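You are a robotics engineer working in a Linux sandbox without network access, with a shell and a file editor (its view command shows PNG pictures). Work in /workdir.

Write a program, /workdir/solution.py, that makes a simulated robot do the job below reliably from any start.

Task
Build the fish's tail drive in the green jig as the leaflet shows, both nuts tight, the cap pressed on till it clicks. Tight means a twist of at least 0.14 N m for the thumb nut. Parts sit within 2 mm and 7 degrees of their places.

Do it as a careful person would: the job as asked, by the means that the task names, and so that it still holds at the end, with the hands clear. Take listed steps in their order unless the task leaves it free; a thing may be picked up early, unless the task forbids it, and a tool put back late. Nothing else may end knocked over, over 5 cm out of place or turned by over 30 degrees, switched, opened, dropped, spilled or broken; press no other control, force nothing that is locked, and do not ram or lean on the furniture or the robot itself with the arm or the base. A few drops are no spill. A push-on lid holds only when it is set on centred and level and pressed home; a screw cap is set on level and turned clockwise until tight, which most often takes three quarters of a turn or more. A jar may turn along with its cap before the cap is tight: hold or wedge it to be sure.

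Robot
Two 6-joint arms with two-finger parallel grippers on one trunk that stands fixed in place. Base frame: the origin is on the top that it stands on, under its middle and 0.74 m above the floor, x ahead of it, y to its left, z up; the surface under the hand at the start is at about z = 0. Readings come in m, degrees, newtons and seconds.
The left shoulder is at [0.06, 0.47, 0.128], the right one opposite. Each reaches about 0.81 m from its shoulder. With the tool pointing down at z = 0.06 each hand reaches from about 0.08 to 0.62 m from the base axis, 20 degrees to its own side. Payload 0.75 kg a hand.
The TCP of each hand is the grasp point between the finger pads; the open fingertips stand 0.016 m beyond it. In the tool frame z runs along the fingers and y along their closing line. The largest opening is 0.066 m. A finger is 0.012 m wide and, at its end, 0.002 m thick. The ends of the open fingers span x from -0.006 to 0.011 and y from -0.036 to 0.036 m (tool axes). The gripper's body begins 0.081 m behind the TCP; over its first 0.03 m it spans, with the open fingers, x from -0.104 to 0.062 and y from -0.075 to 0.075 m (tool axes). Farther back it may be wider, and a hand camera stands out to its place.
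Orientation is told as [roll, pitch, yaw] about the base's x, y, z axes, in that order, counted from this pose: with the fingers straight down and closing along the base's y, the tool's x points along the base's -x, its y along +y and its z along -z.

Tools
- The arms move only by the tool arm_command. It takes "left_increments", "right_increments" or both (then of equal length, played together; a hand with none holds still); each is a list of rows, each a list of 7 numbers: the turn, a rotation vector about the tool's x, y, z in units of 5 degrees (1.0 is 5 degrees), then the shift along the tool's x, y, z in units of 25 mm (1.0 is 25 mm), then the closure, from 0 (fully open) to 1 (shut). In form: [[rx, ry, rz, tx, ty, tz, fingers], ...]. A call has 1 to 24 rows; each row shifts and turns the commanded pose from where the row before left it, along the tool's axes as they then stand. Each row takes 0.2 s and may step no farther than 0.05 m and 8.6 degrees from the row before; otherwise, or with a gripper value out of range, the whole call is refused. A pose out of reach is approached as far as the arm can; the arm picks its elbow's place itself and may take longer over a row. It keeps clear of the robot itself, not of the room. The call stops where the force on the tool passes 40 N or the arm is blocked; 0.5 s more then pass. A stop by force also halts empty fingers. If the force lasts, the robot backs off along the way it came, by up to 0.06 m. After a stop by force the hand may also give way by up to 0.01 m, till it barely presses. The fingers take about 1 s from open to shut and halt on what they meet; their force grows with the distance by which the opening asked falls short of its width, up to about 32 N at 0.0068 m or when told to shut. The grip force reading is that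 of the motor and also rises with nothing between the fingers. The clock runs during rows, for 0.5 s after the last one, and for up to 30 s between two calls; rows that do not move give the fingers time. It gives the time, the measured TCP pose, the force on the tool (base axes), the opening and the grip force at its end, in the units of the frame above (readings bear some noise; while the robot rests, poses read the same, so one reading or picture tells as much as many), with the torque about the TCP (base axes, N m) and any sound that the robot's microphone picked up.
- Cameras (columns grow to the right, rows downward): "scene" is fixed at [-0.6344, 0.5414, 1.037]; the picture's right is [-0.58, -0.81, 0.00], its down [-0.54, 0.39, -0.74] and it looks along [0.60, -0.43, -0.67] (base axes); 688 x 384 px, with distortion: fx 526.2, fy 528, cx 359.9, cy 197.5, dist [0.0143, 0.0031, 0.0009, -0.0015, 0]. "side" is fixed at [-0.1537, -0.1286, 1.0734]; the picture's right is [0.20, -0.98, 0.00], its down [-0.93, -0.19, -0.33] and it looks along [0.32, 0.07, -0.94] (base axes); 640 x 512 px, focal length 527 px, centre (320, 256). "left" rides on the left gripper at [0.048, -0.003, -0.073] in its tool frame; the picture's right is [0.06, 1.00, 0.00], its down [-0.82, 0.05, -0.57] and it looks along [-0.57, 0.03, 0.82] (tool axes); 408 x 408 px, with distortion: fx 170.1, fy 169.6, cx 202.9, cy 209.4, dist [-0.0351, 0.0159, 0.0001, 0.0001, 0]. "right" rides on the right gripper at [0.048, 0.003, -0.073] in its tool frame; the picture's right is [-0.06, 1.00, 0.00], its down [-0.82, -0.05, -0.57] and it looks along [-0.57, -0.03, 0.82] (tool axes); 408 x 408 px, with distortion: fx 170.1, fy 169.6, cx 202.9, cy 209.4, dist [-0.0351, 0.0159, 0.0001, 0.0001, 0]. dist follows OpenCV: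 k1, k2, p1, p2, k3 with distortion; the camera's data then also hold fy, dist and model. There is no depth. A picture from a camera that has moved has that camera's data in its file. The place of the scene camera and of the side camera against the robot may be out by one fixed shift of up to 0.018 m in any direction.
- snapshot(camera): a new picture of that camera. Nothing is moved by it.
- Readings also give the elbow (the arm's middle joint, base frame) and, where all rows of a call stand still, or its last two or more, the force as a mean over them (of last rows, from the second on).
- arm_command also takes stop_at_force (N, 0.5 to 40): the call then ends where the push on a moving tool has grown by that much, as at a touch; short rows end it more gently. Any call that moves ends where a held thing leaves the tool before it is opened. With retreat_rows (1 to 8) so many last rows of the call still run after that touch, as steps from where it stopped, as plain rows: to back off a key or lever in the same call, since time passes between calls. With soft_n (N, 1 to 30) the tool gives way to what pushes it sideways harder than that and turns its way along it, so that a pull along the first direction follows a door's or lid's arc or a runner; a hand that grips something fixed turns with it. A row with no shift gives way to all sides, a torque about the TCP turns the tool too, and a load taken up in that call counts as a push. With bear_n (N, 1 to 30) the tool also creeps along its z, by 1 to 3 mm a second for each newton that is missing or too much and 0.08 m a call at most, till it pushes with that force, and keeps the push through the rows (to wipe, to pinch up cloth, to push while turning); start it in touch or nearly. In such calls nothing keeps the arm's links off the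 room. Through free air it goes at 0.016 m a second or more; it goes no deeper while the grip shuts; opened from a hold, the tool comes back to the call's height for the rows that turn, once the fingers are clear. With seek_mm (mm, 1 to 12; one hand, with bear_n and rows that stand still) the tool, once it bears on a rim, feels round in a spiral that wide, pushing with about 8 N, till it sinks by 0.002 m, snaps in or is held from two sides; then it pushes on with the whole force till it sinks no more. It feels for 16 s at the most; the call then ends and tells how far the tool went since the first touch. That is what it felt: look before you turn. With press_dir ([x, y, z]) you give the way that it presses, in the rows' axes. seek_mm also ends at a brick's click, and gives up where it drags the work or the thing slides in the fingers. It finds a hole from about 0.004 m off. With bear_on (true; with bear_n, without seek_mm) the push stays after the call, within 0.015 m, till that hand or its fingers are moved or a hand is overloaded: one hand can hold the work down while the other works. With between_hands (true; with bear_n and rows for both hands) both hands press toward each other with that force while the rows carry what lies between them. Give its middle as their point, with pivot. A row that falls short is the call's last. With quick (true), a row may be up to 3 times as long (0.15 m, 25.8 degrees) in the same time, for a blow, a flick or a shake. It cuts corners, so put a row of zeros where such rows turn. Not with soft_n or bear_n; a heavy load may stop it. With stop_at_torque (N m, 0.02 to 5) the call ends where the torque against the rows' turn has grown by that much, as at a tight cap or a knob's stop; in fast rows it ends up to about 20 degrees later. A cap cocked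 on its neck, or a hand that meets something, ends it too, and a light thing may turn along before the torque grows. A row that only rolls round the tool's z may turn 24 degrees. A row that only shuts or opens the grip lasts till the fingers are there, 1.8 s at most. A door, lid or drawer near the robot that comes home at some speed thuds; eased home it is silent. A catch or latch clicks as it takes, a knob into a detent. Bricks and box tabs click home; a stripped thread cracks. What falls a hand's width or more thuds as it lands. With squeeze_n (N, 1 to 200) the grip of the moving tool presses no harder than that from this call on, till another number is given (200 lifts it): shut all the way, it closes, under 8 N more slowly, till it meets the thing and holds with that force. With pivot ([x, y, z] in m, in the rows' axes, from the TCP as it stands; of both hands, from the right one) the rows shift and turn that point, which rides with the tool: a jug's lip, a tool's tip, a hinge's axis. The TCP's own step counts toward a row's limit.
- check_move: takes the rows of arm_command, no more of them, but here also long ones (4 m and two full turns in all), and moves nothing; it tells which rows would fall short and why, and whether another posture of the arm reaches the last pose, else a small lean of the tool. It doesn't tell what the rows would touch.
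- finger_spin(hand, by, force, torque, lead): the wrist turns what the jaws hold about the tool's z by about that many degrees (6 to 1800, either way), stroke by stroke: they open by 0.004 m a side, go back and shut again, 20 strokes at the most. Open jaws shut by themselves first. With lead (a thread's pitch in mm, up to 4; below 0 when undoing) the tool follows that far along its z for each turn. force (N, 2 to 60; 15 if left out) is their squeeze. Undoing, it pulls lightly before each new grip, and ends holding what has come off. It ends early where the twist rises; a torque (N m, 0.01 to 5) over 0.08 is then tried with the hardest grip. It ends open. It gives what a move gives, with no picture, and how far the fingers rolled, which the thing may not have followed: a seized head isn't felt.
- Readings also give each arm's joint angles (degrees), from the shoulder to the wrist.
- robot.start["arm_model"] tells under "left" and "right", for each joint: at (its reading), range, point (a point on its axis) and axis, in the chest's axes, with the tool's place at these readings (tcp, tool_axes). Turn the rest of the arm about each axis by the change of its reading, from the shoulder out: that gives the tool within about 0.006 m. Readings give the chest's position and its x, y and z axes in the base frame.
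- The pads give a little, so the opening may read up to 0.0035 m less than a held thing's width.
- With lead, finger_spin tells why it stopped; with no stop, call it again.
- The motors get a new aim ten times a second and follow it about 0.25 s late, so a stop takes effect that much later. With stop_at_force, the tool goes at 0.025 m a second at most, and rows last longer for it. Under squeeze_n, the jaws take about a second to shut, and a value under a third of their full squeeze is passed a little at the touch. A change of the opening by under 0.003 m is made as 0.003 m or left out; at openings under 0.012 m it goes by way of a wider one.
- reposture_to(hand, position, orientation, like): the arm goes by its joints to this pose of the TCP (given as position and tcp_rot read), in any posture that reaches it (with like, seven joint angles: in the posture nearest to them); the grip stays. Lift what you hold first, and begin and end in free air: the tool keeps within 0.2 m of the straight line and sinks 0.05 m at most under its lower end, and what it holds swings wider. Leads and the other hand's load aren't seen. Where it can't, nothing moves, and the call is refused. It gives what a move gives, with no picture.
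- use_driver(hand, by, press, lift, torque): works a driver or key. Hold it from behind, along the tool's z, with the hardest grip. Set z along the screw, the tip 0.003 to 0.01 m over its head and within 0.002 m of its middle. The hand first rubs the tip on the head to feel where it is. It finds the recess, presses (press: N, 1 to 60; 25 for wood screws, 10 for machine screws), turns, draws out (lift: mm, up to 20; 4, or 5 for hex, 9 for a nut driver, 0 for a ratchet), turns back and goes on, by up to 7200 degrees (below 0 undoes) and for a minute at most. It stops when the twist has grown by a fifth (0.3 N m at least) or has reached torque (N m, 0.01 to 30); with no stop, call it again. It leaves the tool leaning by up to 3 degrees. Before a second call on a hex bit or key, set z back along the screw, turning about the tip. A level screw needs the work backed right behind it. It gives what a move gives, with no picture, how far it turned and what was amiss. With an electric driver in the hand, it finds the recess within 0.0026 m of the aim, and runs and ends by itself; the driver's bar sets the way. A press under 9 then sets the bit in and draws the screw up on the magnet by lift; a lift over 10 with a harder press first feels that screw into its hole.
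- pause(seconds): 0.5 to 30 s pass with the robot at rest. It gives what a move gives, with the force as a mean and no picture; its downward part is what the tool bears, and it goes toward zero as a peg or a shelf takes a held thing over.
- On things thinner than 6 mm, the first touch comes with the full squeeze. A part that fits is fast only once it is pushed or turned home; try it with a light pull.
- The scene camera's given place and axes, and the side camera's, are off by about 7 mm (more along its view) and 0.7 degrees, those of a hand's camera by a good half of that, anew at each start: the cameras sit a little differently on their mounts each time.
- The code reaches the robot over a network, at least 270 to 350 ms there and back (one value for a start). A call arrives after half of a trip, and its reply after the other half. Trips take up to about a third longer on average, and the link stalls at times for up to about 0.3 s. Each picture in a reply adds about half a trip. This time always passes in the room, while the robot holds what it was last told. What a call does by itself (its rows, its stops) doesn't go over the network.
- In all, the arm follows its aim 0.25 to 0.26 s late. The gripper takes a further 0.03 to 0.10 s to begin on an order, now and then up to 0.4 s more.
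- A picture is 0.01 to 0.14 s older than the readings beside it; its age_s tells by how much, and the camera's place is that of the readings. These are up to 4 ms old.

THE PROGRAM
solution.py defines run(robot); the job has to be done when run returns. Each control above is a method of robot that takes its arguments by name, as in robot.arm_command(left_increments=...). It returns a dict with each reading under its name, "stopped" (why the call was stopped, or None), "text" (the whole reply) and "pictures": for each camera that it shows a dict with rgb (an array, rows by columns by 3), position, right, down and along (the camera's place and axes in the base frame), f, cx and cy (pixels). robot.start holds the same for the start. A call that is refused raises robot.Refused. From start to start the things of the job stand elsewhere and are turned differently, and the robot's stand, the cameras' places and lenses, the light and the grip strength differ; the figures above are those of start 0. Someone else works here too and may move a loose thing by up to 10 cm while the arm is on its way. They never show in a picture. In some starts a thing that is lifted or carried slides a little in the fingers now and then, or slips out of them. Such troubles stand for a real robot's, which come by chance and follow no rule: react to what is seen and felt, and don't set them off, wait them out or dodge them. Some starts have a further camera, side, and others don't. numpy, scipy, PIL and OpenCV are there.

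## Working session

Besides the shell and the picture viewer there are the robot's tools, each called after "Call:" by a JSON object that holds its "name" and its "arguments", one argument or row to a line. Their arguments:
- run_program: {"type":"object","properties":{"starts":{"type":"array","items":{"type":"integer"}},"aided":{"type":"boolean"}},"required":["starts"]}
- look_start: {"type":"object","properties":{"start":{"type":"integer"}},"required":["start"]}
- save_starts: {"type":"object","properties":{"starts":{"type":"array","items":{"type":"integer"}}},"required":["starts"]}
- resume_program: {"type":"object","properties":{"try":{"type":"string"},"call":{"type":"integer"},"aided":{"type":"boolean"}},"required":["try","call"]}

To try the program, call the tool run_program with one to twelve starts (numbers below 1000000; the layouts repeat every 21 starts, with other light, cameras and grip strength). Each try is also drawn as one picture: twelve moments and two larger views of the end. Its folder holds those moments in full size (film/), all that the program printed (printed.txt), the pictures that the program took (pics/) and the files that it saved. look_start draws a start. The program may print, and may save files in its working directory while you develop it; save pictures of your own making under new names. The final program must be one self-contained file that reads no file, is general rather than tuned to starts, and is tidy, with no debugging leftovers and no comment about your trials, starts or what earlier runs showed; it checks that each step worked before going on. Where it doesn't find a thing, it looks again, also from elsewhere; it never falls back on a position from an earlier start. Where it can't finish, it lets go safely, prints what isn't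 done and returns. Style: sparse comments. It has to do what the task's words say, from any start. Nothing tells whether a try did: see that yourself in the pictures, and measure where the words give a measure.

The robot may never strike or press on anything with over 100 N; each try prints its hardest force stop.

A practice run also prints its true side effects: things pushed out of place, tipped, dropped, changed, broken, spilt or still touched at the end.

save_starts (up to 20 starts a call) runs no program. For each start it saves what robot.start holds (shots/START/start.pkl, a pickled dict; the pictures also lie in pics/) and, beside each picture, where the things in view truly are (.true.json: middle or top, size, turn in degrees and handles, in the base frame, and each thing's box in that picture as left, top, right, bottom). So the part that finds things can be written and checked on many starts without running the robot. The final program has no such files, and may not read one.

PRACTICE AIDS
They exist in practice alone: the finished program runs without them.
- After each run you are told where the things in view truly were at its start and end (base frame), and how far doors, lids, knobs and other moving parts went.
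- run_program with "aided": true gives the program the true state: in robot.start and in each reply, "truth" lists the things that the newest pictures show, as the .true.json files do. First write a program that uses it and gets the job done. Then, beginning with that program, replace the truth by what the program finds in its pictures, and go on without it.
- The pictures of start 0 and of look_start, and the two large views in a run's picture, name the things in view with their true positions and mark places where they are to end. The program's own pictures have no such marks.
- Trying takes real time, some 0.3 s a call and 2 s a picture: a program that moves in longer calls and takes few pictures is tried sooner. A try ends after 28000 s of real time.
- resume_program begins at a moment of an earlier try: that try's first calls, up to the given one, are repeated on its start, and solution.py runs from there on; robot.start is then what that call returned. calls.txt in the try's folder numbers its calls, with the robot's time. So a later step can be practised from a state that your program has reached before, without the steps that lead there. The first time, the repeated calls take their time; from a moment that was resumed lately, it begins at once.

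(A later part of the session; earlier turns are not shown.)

```bash
cd /workdir; cat runs/052_start151/trace.txt | grep -v ' roll ' | cut -c1-220 | head -150
```

```text
[53] STATE stock call 53 t=140
[53] missing []
[53] ==== install chassis t=140 cpu 32
[53] plan chassis cost 0.4 left yaw 0 lean 0
[59]  loose chassis pic 22 share 0.86 moved [-1.27 -0.45 -0.02  0.    0.   -0.25] [130.07 256.58  -0.02] yaw -124.8 tilt 0.0 TRUTH [125. 258.] yaw -125.0 tilt 0.0 z [ 0. 47.]
[62]  loose chassis pic 23 share 0.68 moved [-0.41  0.13 -0.03  0.    0.    0.05] [130.4  256.84  -0.05] yaw -124.7 tilt 0.0 TRUTH [125. 258.] yaw -125.0 tilt 0.0 z [ 0. 47.]
[66]    wide 0.69 -> 0.69 [-0.07  0.    0.16  0.    0.    0.  ]
[66]  held chassis pic 24 share 0.69 change [ 0.04  0.05 -0.05 -0.1   0.22 -0.06] gap 51.2 TRUTH [126. 258.] yaw -125.0 tilt 0.0 z [25. 72.]
[70]  works chassis pic 25 shares [0.53 0.76] tool [-0.02 -0.18 -0.11 -0.08 -0.02 -0.04] first [-0.08 -0.04 -0.06  0.09 -0.03 -0.01  0.19] off [ 1.17  0.51 11.92  0.18 -0.   -0.01]
[70]    wide 0.53 -> 0.52 [-0.44  0.    0.97 -0.   -0.01 -0.  ]
[71]    offset [0.53 8.13] xy [-0.29  0.44] F [ 1.   0.6 -0.8]
[73]  works chassis pic 26 shares [0.56 0.78] tool [-0.19  0.19  0.16  0.67  0.06  0.07] first [ 0.09 -0.05  0.02 -0.16  0.27  0.    0.03] off [-0.78 -0.34  1.67 -0.99  0.47 -0.08]
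[73]    wide 0.56 -> 0.56 [-0.02 -0.    0.06  0.02 -0.01  0.  ]
[73]    offset [0.91 2.28] xy [-0.36  0.78] F [-1.5  8.1 -2.1]
[75]  works chassis pic 27 shares [0.59 0.8 ] tool [-0.02  0.14  0.16  0.3   0.07  0.12] first [-0.1  -0.02 -0.02 -0.09  0.33 -0.03  0.05] off [-0.32  0.26  0.45  0.12 -0.05 -0.25]
[75]    wide 0.59 -> 0.58 [-0.4   0.01  0.87 -0.03 -0.02  0.  ]
[75]    offset [0.66 0.51] xy [0.25 0.32] F [ 0.3  0.3 -0.5]
[78]  works chassis pic 28 shares [0.82 0.84] tool [-0.14  0.01  0.28  0.21  0.02  0.04] first [-0.2   0.05 -0.29 -0.23 -0.19 -0.1  -0.09] off [-0.2   0.05 -0.29 -0.23 -0.19 -0.23]
[78]  CHECK chassis True TRUTH [165.  50.] yaw -90.0 tilt 0.0 z [10. 57.]
[78] STATE chassis call 78 t=225
[78] ==== install crown t=225 cpu 50
[78] plan crown cost 0.4 left yaw 315 lean 0
[83]  loose crown pic 29 share 0.82 moved [-0.3   0.01  0.06  0.    0.    2.95] [230.28 253.83   0.06] yaw 3.0 tilt 0.0 TRUTH [225. 255.] yaw 63.0 tilt 0.0 z [ 0. 16.]
[86]  loose crown pic 30 share 0.69 moved [-0.11  0.21 -0.25  0.    0.    0.15] [230.16 254.04  -0.2 ] yaw 3.1 tilt 0.0 TRUTH [225. 255.] yaw 63.0 tilt 0.0 z [ 0. 16.]
[90]    wide 0.54 -> 0.54 [ 0.15 -0.   -0.4  -0.32 -1.47  0.25]
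[90]  held crown pic 31 share 0.54 change [ 0.11  0.06  0.03  0.09 -0.43  0.08] gap 7.9 TRUTH [225. 255.] yaw 63.0 tilt 0.0 z [26. 41.]
[95]  works crown pic 32 shares [0.71 0.82 0.79] tool [ 0.26 -0.98 -0.13 -0.59 -0.42 -0.06] first [-0.07  0.01 -0.05  0.03 -0.13 -0.07  0.18] off [ 0.02 -1.23 17.02  0.54 -0.86 74.38]
[95]    wide 0.75 -> 0.74 [ 0.01 -0.02 -0.05 -0.09 -0.51  0.1 ]
[96]    offset [ 0.33 14.69] xy [-0.2  -0.26] F [ 1.1 -2.7 -0.6]
[97]    offset [0.78 8.97] xy [-0.46  0.63] F [-0.2 -1.3 -1.6]
[99]  works crown pic 33 shares [0.77 0.77 0.86] tool [-0.17 -0.51 -0.01 -0.22 -0.13 -0.09] first [ 0.01  0.02 -0.02  0.5   0.32 -0.1   0.26] off [-0.53 -0.32  0.93 -0.17  0.5  74.63]
[99]    wide 0.79 -> 0.79 [-0.22 -0.01  0.42 -0.06  0.42  0.05]
[99]    offset [0.61 0.93] xy [-0.32  0.52] F [ 0.9 -1.   0.6]
[102]  works crown pic 34 shares [0.89 0.85 0.77] tool [ 0.02 -0.73  0.05 -0.53 -0.23 -0.11] first [-0.39  0.72  0.82 -0.73 -1.08 -0.22 -1.03] off [-0.32 -0.07  0.91  0.09 -1.45 74.41]
[102]  CHECK crown True TRUTH [165.  63.] yaw 45.0 tilt 0.0 z [14. 30.]
[102] STATE crown call 102 t=277
[102] ==== install motor t=277 cpu 57
[102] plan motor cost 0.4 left yaw 0 lean 0
[107]  loose motor pic 35 share 0.47 moved [-0.11 -0.08 -0.17  0.    0.   -0.55] [354.28 405.92  -0.17] yaw 69.9 tilt 0.0 TRUTH [349. 408.] yaw 70.0 tilt 0.0 z [ 0. 15.]
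[110]  loose motor pic 36 share 0.33 moved [ 0.08 -0.   -0.29  0.    0.    0.59] [354.31 406.    -0.46] yaw 70.5 tilt 0.0 TRUTH [349. 408.] yaw 70.0 tilt 0.0 z [ 0. 15.]
[114]    wide 0.49 -> 0.50 [-0.22  0.02  0.44  0.   -0.25 -0.09]
[114]  held motor pic 37 share 0.50 change [-0.17  0.08 -0.24 -0.01 -0.09  0.24] gap 18.5 TRUTH [349. 407.] yaw 69.0 tilt 0.0 z [25. 41.]
[119]  works motor pic 38 shares [0.56 0.72 0.65] tool [-0.4  -0.27  0.14 -0.34  0.04 -0.03] first [-0.3  -0.07  0.08  0.2   1.01  0.03 -1.07] off [ 0.16 -1.14 14.17  0.79  0.95 -0.24]
[119]    wide 0.61 -> 0.60 [ 0.32  0.03 -0.65 -0.12 -0.12  0.03]
[120]    offset [ 2.47 10.8 ] xy [-1.84 -1.46] F [ 1.1 -3.1 -0.8]
[122]    offset [ 1.46 10.26] xy [-0.4   1.38] F [-0.4  1.3 -1.7]
[124]    offset [ 0.83 10.3 ] xy [-0.22 -0.75] F [ 0.4  0.7 -1.7]
[127]  works motor pic 39 shares [0.6  0.76 0.63] tool [-0.62 -0.31  0.36 -0.36  0.05  0.01] first [ 0.09 -0.01  0.26 -0.04 -0.96 -0.36 -1.04] off [ 1.81  0.28  7.86  0.11 -1.55 -0.45]
[127]    wide 0.61 -> 0.60 [ 0.44  0.01 -0.83 -0.06 -0.18  0.03]
[127]    offset [1.88 8.26] xy [ 0.36 -1.82] F [ 0.8 -3.2  5.1]
[127]    WIGGLE
[127]    offset [1.88 8.26] xy [ 0.36 -1.82] F [ 0.8 -3.2  5.1]
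[129]  works motor pic 40 shares [0.58 0.76 0.62] tool [-0.58 -0.12  0.18 -0.17  0.05  0.01] first [ 0.02 -0.    0.19  0.1  -0.25 -0.15 -0.93] off [ 2.62  1.06  8.05  0.08 -0.83 -0.23]
[129]    wide 0.62 -> 0.62 [ 0.46  0.02 -0.76 -0.12  0.16  0.1 ]
[129]    offset [2.9  8.25] xy [ 1.11 -2.66] F [ 0.4 -2.4  3.2]
[129]    BACK OFF
[131]  works motor pic 41 shares [0.61 0.77 0.63] tool [-0.53 -0.34  0.21 -0.33  0.1  -0.03] first [-0.26  0.04  0.03  0.15  0.61 -0.03 -0.68] off [ 2.03  1.28 12.68  0.43 -0.1  -0.1 ]
[131]    wide 0.64 -> 0.64 [-0.22  0.04  0.35 -0.15 -0.22 -0.02]
[132]    offset [2.29 9.39] xy [-0.29  2.27] F [-1.2  4.4 -1.9]
[134]    offset [ 1.26 10.96] xy [-0.42  1.16] F [-1.  -0.4 -1.1]
[136]    offset [ 1.24 11.43] xy [-0.19 -1.22] F [ 0.2  1.5 -0.6]
[139]  works motor pic 42 shares [0.57 0.75 0.63] tool [-0.29 -0.45  0.3  -0.27  0.13 -0.08] first [ 0.26 -0.    0.23  0.05 -1.17 -0.09 -0.63] off [ 2.55  0.08  8.09  0.09 -1.57 -0.25]
[139]    wide 0.58 -> 0.59 [ 0.21  0.   -0.33 -0.06 -0.11  0.1 ]
[139]    offset [2.59 8.49] xy [ 0.15 -2.58] F [ 0.2 -2.6  4.1]
[139]    WIGGLE
[139]    offset [2.59 8.49] xy [ 0.15 -2.58] F [ 0.2 -2.6  4.1]
[141]  works motor pic 43 shares [0.62 0.77 0.63] tool [-0.42 -0.12  0.17 -0.17  0.04 -0.11] first [-0.13 -0.04  0.02  0.    0.35 -0.25 -0.37] off [ 4.08  0.46  8.22  0.08 -0.08 -0.58]
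[141]    wide 0.64 -> 0.64 [ 0.24  0.02 -0.38 -0.06  0.15  0.09]
[141]    offset [4.2 8.2] xy [ 0.48 -4.15] F [ 1.  -2.8  3.6]
[141]    BACK OFF
[143]  works motor pic 44 shares [0.62 0.77 0.65] tool [-0.79 -0.31 -0.12 -0.3   0.07 -0.04] first [-0.09 -0.02  0.01 -0.    0.33 -0.19 -0.23] off [ 3.05  0.62 12.08  0.2   0.39 -0.97]
[143]    wide 0.66 -> 0.66 [ 0.23  0.02 -0.33 -0.07  0.22  0.01]
[144]    offset [2.   9.69] xy [ 0.64 -1.86] F [ 1.5 -8.2 -0.9]
[146]    offset [ 2.45 11.08] xy [ 0.98 -2.23] F [ 1.5 -5.  -0.9]
[148]    offset [1.95 9.62] xy [-0.93  1.71] F [-2.1  5.6 -2.7]
[151]  works motor pic 45 shares [0.54 0.73 0.64] tool [-0.61 -0.35 -0.   -0.43  0.11 -0.11] first [ 0.12  0.06  0.18  0.11 -0.29  0.24 -0.72] off [-1.04  0.51  5.18  0.49  0.02 -0.12]
[151]    wide 0.59 -> 0.60 [ 0.32  0.02 -0.46 -0.21 -0.15 -0.1 ]
[151]    offset [1.2  5.18] xy [0.58 1.03] F [-1.   2.1 -1.1]
[153]  works motor pic 46 shares [0.56 0.72 0.63] tool [-0.43 -0.22  0.04 -0.29  0.06 -0.09] first [-0.17  0.05  0.1   0.17  0.25  0.32 -0.81] off [-0.43  0.36  1.16  0.23 -0.07  0.02]
[153]    wide 0.62 -> 0.62 [ 0.31  0.01 -0.49 -0.14 -0.1  -0.15]
[153]    offset [0.57 1.17] xy [0.37 0.42] F [0.2 0.4 3.9]
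[156]  works motor pic 47 shares [0.73 0.84 0.66] tool [-0.77 -0.17  0.35 -0.11 -0.06 -0.01] first [-0.17  0.51  0.63  0.73  0.03  0.17 -0.41] off [ 0.    0.39  0.64  0.85 -0.04  0.22]
[156]  CHECK motor True TRUTH [165.  91.] yaw -90.0 tilt 0.0 z [14. 29.]
[156] STATE motor call 156 t=396
[156] ==== install middle t=396 cpu 71
[156] plan middle cost 0.5 left yaw 0 lean 8
[162]  loose middle pic 48 share 0.69 moved [-0.57  0.11 -0.22  0.    0.    2.24] [221.38 431.69  -0.22] yaw 2.2 tilt 0.0 TRUTH [216. 433.] yaw 66.0 tilt 0.0 z [ 0. 15.]
[165]  loose middle pic 49 share 0.69 moved [-0.08  0.07 -0.26  0.    0.   -0.24] [221.3  431.76  -0.48] yaw 2.0 tilt 0.0 TRUTH [216. 433.] yaw 66.0 tilt 0.0 z [ 0. 15.]
[167]  loose middle pic 50 share 0.67 moved [-0.01  0.06 -0.18  0.    0.   -0.07] [221.29 431.81  -0.66] yaw 1.9 tilt 0.0 TRUTH [216. 433.] yaw 66.0 tilt 0.0 z [ 0. 15.]
[171]    wide 0.79 -> 0.79 [-0.24 -0.01  0.59 -0.06 -0.34 -0.02]
[171]  held middle pic 51 share 0.79 change [-0.35  0.04 -0.28  0.1  -0.06  0.24] gap 7.9 TRUTH [215. 434.] yaw 66.0 tilt 0.0 z [25. 40.]
[175]  works middle pic 52 shares [0.49 0.69 0.87] tool [-0.01 -0.9   0.04 -0.55 -0.25 -0.17] first [ 0.57 -0.07 -0.08 -0.07 -1.01 -0.46  0.54] off [ 1.41 -1.75 17.26  0.89 -1.56 28.95]
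[175]    wide 0.51 -> 0.52 [ 0.04 -0.   -0.    0.04 -1.73 -0.06]
[176]    offset [ 1.12 14.45] xy [-1.07  0.35] F [-1.6  4.1 -0.9]
[178]    offset [ 0.98 14.46] xy [-0.59  0.78] F [-1.4  4.5 -2.1]
[180]    offset [ 0.69 13.95] xy [0.56 0.41] F [ 0.1  1.  -1.4]
[181]    offset [0.37 7.96] xy [-0.24  0.28] F [-1.   4.1 -2.7]
[183]  works middle pic 53 shares [0.43 0.58 0.77] tool [ 0.05 -0.57  0.04 -0.68 -0.34 -0.22] first [ 0.05  0.08 -0.06  0.04 -0.41  0.39  0.33] off [ 0.06 -0.03  0.    0.39 -0.83 30.37]
[183]    wide 0.48 -> 0.40 [-2.58 -0.1   2.15 -0.08 15.42  0.81]
[183]    offset [0.07 0.  ] xy [-0.03 -0.06] F [-0.6  3.   0.3]
[186]  works middle pic 54 shares [0.71 0.8  0.75] tool [ 0.25 -0.55  0.37 -0.39 -0.3  -0.24] first [ 0.43  0.3   0.22  0.14 -0.6   0.6   0.18] off [-0.17 -0.11  0.25  0.17 -0.93 30.98]
[186]  CHECK middle True TRUTH [166.  42.] yaw 4.0 tilt 0.0 z [22. 37.]
[186] STATE middle call 186 t=462
[186] ==== install sector t=462 cpu 78
[186] plan sector cost 1.0 left yaw 225 lean 0
[190]  loose sector pic 55 share 0.77 moved [ 0.1   0.34  0.14  0.    0.   -2.44] [345.48  43.83   0.14] yaw -20.4 tilt 0.0 TRUTH [338.  46.] yaw -20.0 tilt 0.0 z [ 0. 34.]
[193]  loose sector pic 56 share 0.73 moved [ 0.01  0.17 -0.02  0.    0.   -0.01] [345.56  43.98   0.12] yaw -20.5 tilt 0.0 TRUTH [338.  46.] yaw -20.0 tilt 0.0 z [ 0. 34.]
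[195]  loose sector pic 57 share 0.75 moved [-0.14  0.05  0.08  0.    0.    0.13] [345.44  44.07   0.2 ] yaw -20.3 tilt 0.0 TRUTH [338.  46.] yaw -20.0 tilt 0.0 z [ 0. 34.]
[199]    wide 0.88 -> 0.88 [ 0.1  -0.01 -0.2  -0.01 -0.1   0.  ]
[199]  held sector pic 58 share 0.88 change [ 0.24  0.23 -0.03 -0.22  0.17  0.02] gap 11.6 TRUTH [339.  45.] yaw -21.0 tilt 0.0 z [24. 58.]
[203]  works sector pic 59 shares [0.79 0.79 0.7 ] tool [-0.97  1.05  1.37  0.59  0.28 -0.35] first [-0.09 -0.11 -0.04  0.02 -0.1  -0.31  0.38] off [-2.11 -2.6  14.94  0.78  0.09 -0.49]
[203]    wide 0.82 -> 0.82 [-0.07 -0.    0.24  0.    0.01 -0.  ]
[204]    offset [ 1.13 12.12] xy [-0.74 -0.85] F [  2.2 -11.    0. ]
[206]    offset [ 1.77 12.25] xy [0.43 1.72] F [-2.   5.7 -2.3]
[208]    offset [ 0.13 12.2 ] xy [-0.06  0.11] F [ 0.1  1.1 -1.4]
[209]    offset [0.96 7.16] xy [0.27 0.92] F [-0.8  6.3 -2.6]
[211]  works sector pic 60 shares [0.52 0.72 0.59] tool [-1.17  1.7   3.13  0.24  0.18 -0.34] first [ 0.31  0.1   0.04  0.02 -0.62  0.15 -0.47] off [-0.84 -0.38 -2.19 -0.41 -0.67 -0.21]
[211]    wide 0.68 -> 0.68 [ 0.07 -0.01 -0.26  0.02 -0.36  0.01]
[211]    offset [ 0.92 -2.18] xy [-0.39  0.84] F [-1.1  6.8 -2.6]
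[214]  works sector pic 61 shares [0.71 0.81 0.69] tool [-0.31  1.31  1.54  0.66  0.05 -0.23] first [ 0.57  0.27 -1.16  0.68 -0.09  0.16 -0.16] off [ 0.04  0.3  -1.04  0.75 -0.11 -0.38]
[214]  CHECK sector True TRUTH [166.  17.] yaw -91.0 tilt 0.0 z [29. 63.]
[214] STATE sector call 214 t=524
[214] ==== install bridge t=524 cpu 85
[214] plan bridge cost 0.5 right yaw 180 lean 0
[222]  loose bridge pic 62 share 0.64 moved [ 1.33 -0.34 -0.04  0.    0.   -0.35] [  34.18 -199.33   11.96] yaw -123.3 tilt 0.0 TRUTH [  30. -198.] yaw -123.0 tilt 0.0 z [12. 18.]
[225]  loose bridge pic 63 share 0.68 moved [ 0.16  0.32 -0.27  0.    0.   -0.01] [  34.36 -199.64   11.69] yaw -123.4 tilt 0.0 TRUTH [  30. -198.] yaw -123.0 tilt 0.0 z [12. 18.]
[229]    wide 0.66 -> 0.66 [-0.34 -0.02  0.64  0.09 -0.03 -0.01]
[229]  held bridge pic 64 share 0.66 change [-0.33  0.07 -0.24  0.12 -0.14 -0.23] gap 22.8 TRUTH [  31. -199.] yaw -123.0 tilt 0.0 z [36. 42.]
[234]  works bridge pic 65 shares [0.65 0.8  0.33 0.82] tool [-0.06  0.85  1.18  0.46 -0.04  0.06] first [ 0.02 -0.01 -0.15 -0.07  0.11  0.02  0.74] off [-0.15 -1.17 27.58  0.37 -0.02  0.13]
[234]    wide 0.66 -> 0.66 [-0.62 -0.03  1.37 -0.04 -0.06  0.01]
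[235]    offset [ 1.99 20.25] xy [-1.61 -0.38] F [-2.1 -6.1 -3.2]
[237]    offset [ 0.51 21.56] xy [0.09 0.47] F [-0.6 -1.1 -0.8]
[239]  works bridge pic 66 shares [0.69 0.85 0.46 0.82] tool [0.18 0.15 0.09 0.18 0.   0.05] first [-0.07 -0.01 -0.07 -0.05 -0.06  0.01  0.49] off [ 0.92  0.48 14.09 -0.29 -0.33  0.1 ]
[239]    wide 0.70 -> 0.70 [-0.13 -0.01  0.38 -0.02 -0.05  0.  ]
[239]    offset [ 1.09 14.49] xy [ 0.51 -0.89] F [1.2 5.6 0.7]
[241]  works bridge pic 67 shares [0.66 0.73 0.48 0.78] tool [-0.08  0.25  0.01  0.31  0.05  0.07] first [-0.28  0.32  0.57  0.11 -1.83  0.19 -2.01] off [-0.63  1.01  1.1   0.31 -1.57  0.15]
[241]    wide 0.66 -> 0.68 [ 0.53 -0.07 -1.35  0.09  0.51 -0.02]
[241]    offset [1.37 3.03] xy [1.01 0.63] F [2.3 9.  5.3]
[241]    offset [1.37 3.03] xy [1.01 0.63] F [2.3 9.  5.3]
[241]    WIGGLE
[241]    offset [1.37 3.03] xy [1.01 0.63] F [2.3 9.  5.3]
[243]  works bridge pic 68 shares [0.73 0.76 0.6  0.78] tool [ 0.38  0.12  0.38  0.01 -0.08 -0.08] first [ 0.02  0.01  0.38  0.05 -1.99  0.06 -1.82] off [-1.16  0.77  1.18 -0.27 -1.73  0.37]
[243]    wide 0.72 -> 0.74 [ 0.42 -0.02 -0.81  0.05  0.23 -0.02]
[243]    offset [1.73 3.33] xy [0.77 1.16] F [-0.1  0.4  3.3]
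[243]    offset [1.73 3.33] xy [0.77 1.16] F [-0.1  0.4  3.3]
[243]    WIGGLE
[243]    offset [1.73 3.33] xy [0.77 1.16] F [-0.1  0.4  3.3]
[245]  works bridge pic 69 shares [0.69 0.72 0.65 0.75] tool [ 0.43  0.02  0.35 -0.01 -0.03 -0.06] first [ 0.28 -0.03  0.29 -0.02 -1.78  0.01 -1.89] off [-0.99  1.03  1.28 -0.1  -1.63  0.21]
[245]    wide 0.69 -> 0.71 [ 0.32 -0.   -0.64  0.02  0.09 -0.01]
[245]    offset [1.65 3.3 ] xy [1.03 0.99] F [1.8 7.6 8.2]
```

```bash
cd /workdir; cat runs/052_start151/trace.txt | grep -v ' roll \|wide' | cut -c1-200 | sed -n '120,260p'; cat runs/052_start151/printed.txt; ls runs/052_start151/film; ls v | head -40
```

```text
[245]  works bridge pic 69 shares [0.69 0.72 0.65 0.75] tool [ 0.43  0.02  0.35 -0.01 -0.03 -0.06] first [ 0.28 -0.03  0.29 -0.02 -1.78  0.01 -1.89] off [-0.99  1.03  1.28 -0.1  -1.63  0.21]
[245]    offset [1.65 3.3 ] xy [1.03 0.99] F [1.8 7.6 8.2]
[245]    offset [1.65 3.3 ] xy [1.03 0.99] F [1.8 7.6 8.2]
[245]    WIGGLE
[245]    offset [1.65 3.3 ] xy [1.03 0.99] F [1.8 7.6 8.2]
[246]    BACK OFF
[248]  works bridge pic 70 shares [0.72 0.84 0.23 0.81] tool [ 0.27  1.06  0.25  0.73 -0.01  0.  ] first [ 0.43 -0.21 -0.15 -0.3  -0.6  -0.03 -0.2 ] off [-1.44 -0.31 26.37  0.33 -1.27  0.25]
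[249]    offset [ 0.59 16.51] xy [-0.11 -0.35] F [-0.2 -2.9 -4.2]
[251]  works bridge pic 71 shares [0.71 0.77 0.56 0.79] tool [ 0.63  0.47  0.06  0.31 -0.15 -0.03] first [-0.08  0.14  0.37 -0.11 -0.8   0.07 -1.42] off [-0.73  0.37 14.7  -0.64 -0.88  0.  ]
[251]    SLID 0.70 -> 0.77 [-0.38  0.46  4.05 -0.18 -3.02  0.44]
[251]  works bridge pic 71 shares [0.76 0.76 0.68 0.8 ] tool [ 0.53  0.53  0.11  0.35 -0.11 -0.06] first [ 0.09 -0.05 -0.01 -0.09  0.19 -0.03 -0.16] off [-2.3  -0.36 10.69 -0.88  2.25 -0.45]
[251]    offset [ 2.54 13.47] xy [-0.28  2.34] F [-1.5 -3.2 -1.9]
[253]  works bridge pic 72 shares [0.73 0.75 0.66 0.81] tool [ 0.65  0.1   0.3   0.09 -0.17 -0.09] first [-0.12 -0.06  0.01  0.07  0.12 -0.02  0.06] off [-1.3   0.39 -0.24 -0.26  0.09 -0.2 ]
[253]    offset [ 1.44 -0.15] xy [0.39 1.29] F [0.9 2.6 2.9]
[256]  works bridge pic 73 shares [0.62 0.77 0.66 0.77] tool [ 0.72  0.74 -0.    0.44 -0.08 -0.04] first [-0.09  0.5   1.76  0.66 -1.3   0.17 -0.44] off [-0.31  0.16  1.82  0.7  -1.2  -0.04]
[256]  CHECK bridge True TRUTH [166.  51.] yaw -90.0 tilt 0.0 z [39. 45.]
[256] STATE bridge call 256 t=644
[256] plan nut 1 cost 0.5 left yaw 330 lean 0
[256] plan nut 2 cost 0.4 right yaw 75 lean 0
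[256] plan nut 1 cost 1.4 right yaw 45 lean -16
[256] plan nut 2 cost 0.5 right yaw 30 lean 0
[256] ==== install nut 1 t=644 cpu 117
[256] plan nut 1 cost 0.5 left yaw 330 lean 0
[261]  loose nut 1 pic 74 share 0.81 moved [ 0.09  0.43 -0.26  0.    0.   -0.69] [259.27  11.51  -0.26] yaw -0.7 tilt 0.0 TRUTH [254.  13.] yaw -12.0 tilt 0.0 z [ 0. 16.]
[264]  loose nut 1 pic 75 share 0.75 moved [ 0.12 -0.25 -0.12  0.    0.   -1.19] [259.39  11.26  -0.38] yaw -1.9 tilt 0.0 TRUTH [254.  13.] yaw -12.0 tilt 0.0 z [ 0. 16.]
[266]  loose nut 1 pic 76 share 0.75 moved [ 0.24 -0.25 -0.14  0.    0.   -0.19] [259.62  11.    -0.52] yaw -2.1 tilt 0.0 TRUTH [254.  13.] yaw -12.0 tilt 0.0 z [ 0. 16.]
[268]  loose nut 1 pic 77 share 0.76 moved [ 0.21  0.28 -0.09  0.    0.    1.71] [259.85  11.27  -0.61] yaw -0.4 tilt 0.0 TRUTH [254.  13.] yaw -12.0 tilt 0.0 z [ 0. 16.]
[272]  held nut 1 pic 78 share 0.72 change [-0.07  0.1  -0.11 -0.16 -0.45 -1.15] gap 19.8 TRUTH [254.  13.] yaw -13.0 tilt 0.0 z [24. 40.]
[276]  works nut 1 pic 79 shares [0.56 0.78 0.87 0.69] tool [-0.33 -1.95  0.16 -0.93 -0.25 -0.11] first [-0.17  0.15  0.15  0.41  0.74 -0.57 -0.91] off [-0.34  0.37 12.78  1.2   0.43 43.56]
[277]    offset [0.63 9.5 ] xy [ 0.07 -0.62] F [-0.2  0.7 -0.9]
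[278]    offset [0.74 1.49] xy [-0.44 -0.59] F [-0.5 -0.7 -3.5]
[280]  works nut 1 pic 80 shares [0.58 0.81 0.87 0.7 ] tool [-0.23 -1.24 -0.1  -0.82 -0.18 -0.11] first [-0.3   0.2   0.14  0.6   0.96 -0.5  -1.01] off [ 0.74  0.2  -0.48  0.11  1.18 44.14]
[280]    offset [ 0.77 -0.48] xy [ 0.2  -0.74] F [ 1.4 -2.6  1.3]
[283]  works nut 1 pic 81 shares [0.83 0.82 0.88 0.64] tool [-0.16 -1.61  0.1  -0.79 -0.2  -0.09] first [-0.08 -0.53  0.8   0.2  -0.35  0.71 -0.09] off [ 0.08 -0.6   0.83  0.39 -0.28 45.09]
[283]  CHECK nut 1 True TRUTH [166. 121.] yaw -56.0 tilt 0.0 z [51. 67.]
[283] STATE nut1 call 283 t=703
[283] ==== tighten nut 1 t=703 cpu 121
[288]  works nut 1 pic 82 shares [0.74 0.85 0.17 0.77] tool [ 0.64  1.67  0.21  1.08 -0.65  0.08] first [-0.38 -0.15 -1.32  0.53  0.2   0.04  0.54] off [-0.42 -0.46 -1.15  0.68  0.35 44.94]
[400]  works nut 1 pic 83 shares [0.89 0.67 0.   0.69] tool [ 0.21 -0.14  0.07  0.05 -0.59  0.03] first [ 0.39 -0.09  1.26  0.26 -0.67 -0.48  0.03] off [-0.2   0.34 -5.09  0.55 -0.62 44.1 ]
[400]  CHECK nut 1 True TRUTH [166. 121.] yaw -63.0 tilt 0.0 z [45. 61.]
[400] STATE tight1 call 400 t=889
[400] ==== install nut 2 t=889 cpu 124
[400] plan nut 2 cost 0.4 right yaw 75 lean 0
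[406]  loose nut 2 pic 84 share 0.74 moved [ 0.31 -0.76 -0.13  0.    0.   -0.04] [ 335.07 -195.83   -0.13] yaw -0.0 tilt 0.0 TRUTH [ 330. -194.] yaw -132.0 tilt 0.0 z [ 0. 16.]
[409]  loose nut 2 pic 85 share 0.66 moved [ 0.05  0.3  -0.14  0.    0.    0.36] [ 335.12 -195.52   -0.26] yaw 0.3 tilt 0.0 TRUTH [ 330. -194.] yaw -132.0 tilt 0.0 z [ 0. 16.]
[413]  held nut 2 pic 86 share 0.86 change [ 0.13  0.12 -0.12 -0.12  0.01 -0.14] gap 19.8 TRUTH [ 331. -194.] yaw -132.0 tilt 0.0 z [24. 40.]
[417]  works nut 2 pic 87 shares [0.63 0.78 0.79 0.69] tool [-0.39 -0.4   0.21 -0.1   0.05 -0.13] first [-0.05 -0.22  0.1  -0.64  0.2   1.07 -0.67] off [ 0.47 -0.   11.51 -0.85 -0.48 91.79]
[418]    offset [0.91 7.97] xy [0.85 0.33] F [1.4 6.  0.5]
[420]    offset [ 1.25 10.67] xy [0.34 1.2 ] F [1.3 5.2 1.2]
[422]    offset [0.8  7.75] xy [ 0.08 -0.8 ] F [-0.5 -4.1 -3. ]
[424]    offset [0.39 3.75] xy [-0.2  -0.33] F [ 1.  -1.4 -2. ]
[426]  works nut 2 pic 88 shares [0.63 0.72 0.84 0.69] tool [-0.73 -0.12 -0.23 -0.13  0.17 -0.  ] first [ 0.12  0.2   0.13 -0.01 -0.04  0.87 -0.29] off [-0.29  0.06  2.1  -0.27 -0.3  90.48]
[426]    offset [0.29 2.1 ] xy [0.06 0.28] F [-2.6 -8.2 -1.6]
[426]    offset [0.29 2.1 ] xy [0.06 0.28] F [-2.6 -8.2 -1.6]
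[426]    WIGGLE
[426]    offset [0.29 2.1 ] xy [0.06 0.28] F [-2.6 -8.2 -1.6]
[428]  works nut 2 pic 89 shares [0.64 0.73 0.83 0.68] tool [-0.3  -0.05 -0.04  0.11  0.09 -0.02] first [-0.08 -0.11  0.09 -0.72  0.24  0.46 -0.52] off [-0.29  0.26 -0.41 -0.47 -0.55 90.24]
[428]    offset [ 0.39 -0.41] xy [0.26 0.29] F [1.6 3.8 1.2]
[431]  works nut 2 pic 90 shares [0.88 0.82 0.86 0.73] tool [-0.5  -0.64  0.05 -0.28  0.08  0.02] first [-0.06  0.08  0.64  0.85  0.06 -2.89 -0.16] off [-0.2   0.29  0.72  0.55  0.78 87.33]
[431]  CHECK nut 2 True TRUTH [165. -21.] yaw -138.0 tilt 0.0 z [51. 67.]
[431] STATE nut2 call 431 t=958
[431] ==== tighten nut 2 t=958 cpu 129
[437]  works nut 2 pic 91 shares [0.87 0.89 0.69 0.58] tool [-0.22  0.01  0.85  0.36 -0.09  0.16] first [-0.   -0.69  0.35 -1.03 -0.53 -0.1   0.48] off [ 0.28  0.52  0.16 -0.24 -1.18 87.05]
[559]  works nut 2 pic 92 shares [0.88 0.84 0.75 0.66] tool [ 0.67 -0.66  0.74 -0.3  -0.46 -0.12] first [-0.13  0.34  0.06  1.47  0.59 -0.26  0.37] off [-0.44 -0.08 -6.1   0.89  1.64 87.29]
[559]  CHECK nut 2 True TRUTH [164. -21.] yaw -136.0 tilt 0.0 z [45. 61.]
[559] STATE tight2 call 559 t=1166
[559] ==== install arm t=1166 cpu 131
[559] plan arm cost 0.6 right yaw 0 lean 0
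[564]  loose arm pic 93 share 0.91 moved [-0.42  1.71 -0.09  0.    0.   -1.1 ] [ 251.77 -110.55   -0.09] yaw -19.1 tilt 0.0 TRUTH [ 247. -109.] yaw 161.0 tilt 0.0 z [ 0. 22.]
[567]  loose arm pic 94 share 0.87 moved [ 0.34 -0.05 -0.16  0.    0.    0.02] [ 252.07 -110.71   -0.25] yaw -19.1 tilt 0.0 TRUTH [ 247. -109.] yaw 161.0 tilt 0.0 z [ 0. 22.]
[571]  held arm pic 95 share 0.78 change [ 0.08 -0.05 -0.13  0.02 -0.16 -0.25] gap 14.9 TRUTH [ 247. -109.] yaw 162.0 tilt 0.0 z [24. 46.]
[576]  works arm pic 96 shares [0.76 0.71 0.76 0.75] tool [-0.2  -0.01  0.24 -0.15 -0.01 -0.03] first [-0.16 -0.02  0.04  0.22  0.68 -0.07 -0.3 ] off [-0.75 -1.15 21.25  0.06  0.83  2.27]
[577]    offset [1.01 8.49] xy [ 0.87 -0.51] F [1.9 7.3 0.8]
[579]    offset [ 0.17 10.58] xy [ 0.14 -0.08] F [1.5 7.1 1.8]
[580]    offset [0.87 3.44] xy [-0.03 -0.87] F [-1.3 -6.2 -3.1]
[582]  works arm pic 97 shares [0.78 0.71 0.84 0.75] tool [ 0.25 -0.12  0.16  0.01 -0.14  0.03] first [-0.14  0.    0.    0.01  0.24  0.02 -0.19] off [-0.17 -0.35  3.09 -0.39  0.11 -0.23]
[582]    offset [0.39 3.09] xy [-0.18 -0.35] F [-0.7 -2.8  0.6]
[582]    offset [0.39 3.09] xy [-0.18 -0.35] F [-0.7 -2.8  0.6]
[582]    WIGGLE
[582]    offset [0.39 3.09] xy [-0.18 -0.35] F [-0.7 -2.8  0.6]
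[584]  works arm pic 98 shares [0.75 0.72 0.81 0.75] tool [ 0.15 -0.29 -0.01 -0.02 -0.13  0.  ] first [-0.02  0.    0.03  0.02  0.04 -0.   -0.16] off [ 0.18  0.03 -0.34  0.12  0.04  1.32]
[584]    offset [ 0.19 -0.34] xy [0.18 0.02] F [-0.1  2.3  1.2]
[587]  works arm pic 99 shares [0.89 0.78 0.95 0.78] tool [ 0.07 -0.1   0.03 -0.04  0.    0.06] first [ 0.5  -0.09  0.54 -0.22  0.42  0.14  0.34] off [ 0.03 -0.14  0.49 -0.26  0.53  1.57]
[587]  CHECK arm True TRUTH [166.  16.] yaw 179.0 tilt 0.0 z [47. 69.]
[587] STATE arm call 587 t=1231
[587] ==== install cap t=1231 cpu 141
[587] plan cap cost 1.9 right yaw 90 lean 16
[593]  loose cap pic 100 share 0.85 moved [ 0.76  0.99 -0.19  0.    0.    0.15] [  71.71 -344.16   -0.19] yaw 0.2 tilt 0.0 TRUTH [  68. -343.] yaw 45.0 tilt 0.0 z [ 0. 13.]
[596]  loose cap pic 101 share 0.69 moved [-0.09 -0.01 -0.32  0.    0.   -0.82] [  71.61 -344.17   -0.51] yaw -0.7 tilt 0.0 TRUTH [  68. -343.] yaw 45.0 tilt 0.0 z [ 0. 13.]
[598]  loose cap pic 102 share 0.67 moved [-0.06  0.32 -0.14  0.    0.   -0.2 ] [  71.56 -343.84   -0.65] yaw -0.9 tilt 0.0 TRUTH [  68. -343.] yaw 45.0 tilt 0.0 z [ 0. 13.]
[600]  loose cap pic 103 share 0.70 moved [ 0.2  -0.01 -0.2   0.    0.   -0.04] [  71.76 -343.86   -0.85] yaw -0.9 tilt 0.0 TRUTH [  68. -343.] yaw 45.0 tilt 0.0 z [ 0. 13.]
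[604]  held cap pic 104 share 0.83 change [ 0.14  0.2  -0.46  1.38  0.01 -0.76] gap 12.5 TRUTH [  69. -341.] yaw 46.0 tilt 0.0 z [25. 38.]
[609]  works cap pic 105 shares [ 0.71  0.88 -0.36  0.81] tool [ 0.46 -0.34 -0.04  0.09 -0.3  -0.05] first [ 0.03 -0.26 -0.13 -0.84  0.05 -1.21  0.9 ] off [  0.87  -2.16   6.84  -0.49  -0.89 149.36]
[610]    offset [3.17 4.43] xy [-3.17  0.1 ] F [ 0.8  2.  -2. ]
[612]    offset [3.16 7.75] xy [-3.06  0.77] F [0.3 5.5 0.7]
[614]    offset [1.22 7.98] xy [-0.3  -1.18] F [-0.8 -3.6 -2.5]
[616]    offset [0.43 1.77] xy [0.07 0.42] F [1.5 7.3 0.5]
[618]  works cap pic 106 shares [0.34 0.87 0.49 0.77] tool [ 0.52 -0.26  0.09 -0.06 -0.47 -0.06] first [-0.09  0.42 -0.46  0.39  0.04 -0.07  2.32] off [ -0.21  -0.33  -2.47  -0.26   0.62 150.28]
[618]    offset [ 0.37 -2.48] xy [-0.31  0.2 ] F [ 0.4 -3.4 -1.2]
[621]  works cap pic 107 shares [0.84 0.87 0.66 0.81] tool [ 0.66 -0.2   0.57  0.12 -0.44 -0.08] first [ 0.16 -0.19 -0.39  2.19  0.61  0.13  0.08] off [  0.12   0.01  -0.5    0.11   3.16 150.37]
[621]  CHECK cap True TRUTH [165.  16.] yaw 107.0 tilt 0.0 z [57. 70.]
[621] STATE cap call 621 t=1303
[621] ==== press  t=1303 cpu 146
[628]  works cap pic 108 shares [0.82 0.56 0.76 0.74] tool [ 0.4  -0.82  0.6  -0.65 -0.22 -0.07] first [ 0.42 -0.19 -0.57 -0.57 -0.87 -0.22  0.74] off [ -0.2    0.19  -0.65   1.23  -1.29 150.03]
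[635]    !! snap 
[639]  works cap pic 109 shares [0.74 0.6  0.52 0.76] tool [ 0.13 -0.85  0.75 -0.58 -0.18 -0.05] first [ 0.53 -0.36 -0.11  0.13 -2.21 -1.5   0.1 ] off [ -0.3    0.29  -1.67   3.11  -0.71 148.77]
[639]  CHECK cap True TRUTH [166.  15.] yaw 107.0 tilt 0.0 z [55. 68.]
[639] STATE pressed call 639 t=1339
[639] ==== install fin t=1339 cpu 148
[639] plan fin cost 0.6 right yaw 0 lean 0
[644]  loose fin pic 110 share 0.68 moved [ 7.5  -1.95 -0.17  0.    0.    2.51] [ 196.33 -268.44   11.83] yaw 119.5 tilt 0.0 TRUTH [ 190. -265.] yaw 119.0 tilt 0.0 z [ 12. 177.]
[647]  loose fin pic 111 share 0.37 moved [ 1.14  0.15  0.03  0.    0.   -0.2 ] [ 195.64 -267.52   11.86] yaw 119.3 tilt 0.0 TRUTH [ 190. -265.] yaw 119.0 tilt 0.0 z [ 12. 177.]
[649]  loose fin pic 112 share 0.39 moved [ 0.26 -0.01  0.09  0.    0.    0.05] [ 195.52 -267.29   11.95] yaw 119.4 tilt 0.0 TRUTH [ 190. -265.] yaw 119.0 tilt 0.0 z [ 12. 177.]
[653]  held fin pic 113 share 0.38 change [ 0.96 -0.12 -0.08 -0.03 -0.56 -0.06] gap 2.0 TRUTH [ 191. -265.] yaw 120.0 tilt 0.0 z [ 35. 201.]
[657]  works fin pic 114 shares [0.62 0.82 0.72 0.81] tool [ 1.08 -0.3   0.39  0.02 -0.5  -0.  ] first [-0.09 -0.47  0.05 -0.31  0.01 -0.06 -0.36] off [-1.66 -1.04 16.3  -0.77 -0.52  0.98]
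[658]    offset [ 0.72 15.55] xy [-0.58 -0.17] F [1.8 8.3 2.3]
[660]    offset [ 1.32 14.32] xy [-0.5  -1.08] F [ 0.8  3.8 -0.4]
[662]    offset [ 0.99 15.44] xy [ 0.75 -0.52] F [ 3.1 12.2  3.2]
[665]  works fin pic 115 shares [0.54 0.73 0.65 0.79] tool [ 0.85 -0.25  0.64 -0.03 -0.47  0.02] first [ 0.21 -0.05  0.06 -0.02  0.03 -0.01 -0.15] off [ 0.44  0.4  10.23  0.   -0.05 -1.29]
[665]    offset [ 1.36 10.25] xy [0.55 0.41] F [1.9 9.6 2.8]
[667]  works fin pic 116 shares [0.6  0.8  0.57 0.79] tool [ 0.83 -0.09  0.45 -0.04 -0.38 -0.03] first [ 0.02 -0.08  0.13 -0.04  0.05 -0.04 -0.67] off [ 0.15 -0.25  0.83 -0.14  0.07 -0.41]
[667]    offset [0.54 0.87] xy [ 0.17 -0.25] F [-0.5 -2.2 -0.6]
[670]  works fin pic 117 shares [0.76 0.73 0.57 0.78] tool [ 0.77 -0.34  0.26 -0.05 -0.33  0.02] first [-0.38  0.23  0.84 -0.01 -0.34  0.3  -0.53] off [-0.43  0.34  0.91 -0.04 -0.45  0.28]
[670]  CHECK fin True TRUTH [165.  16.] yaw 1.0 tilt 0.0 z [ 55. 220.]
[670] STATE fin call 670 t=1412
[672] END ok
finished
00_0s.png
01_46s.png
02_99s.png
03_173s.png
04_251s.png
05_346s.png
06_485s.png
07_675s.png
08_923s.png
09_1083s.png
10_1266s.png
11_1421s.png
a.jpg
a.png
arm.jpg
arm.png
b.png
bridge.jpg
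cap.png
chassis.jpg
chassis.png
crown.jpg
crown.png
crown.txt
middle.jpg
middle.png
middle.txt
motor.jpg
motor.png
nut.jpg
nut.png
sector.jpg
sector.png
things_105.pkl
things_106.pkl
things_107.pkl
things_108.pkl
things_109.pkl
things_110.pkl
things_111.pkl
things_112.pkl
things_113.pkl
things_114.pkl
things_115.pkl
things_116.pkl
things_117.pkl
things_118.pkl
things_119.pkl
things_120.pkl
things_121.pkl
things_122.pkl
things_123.pkl
```

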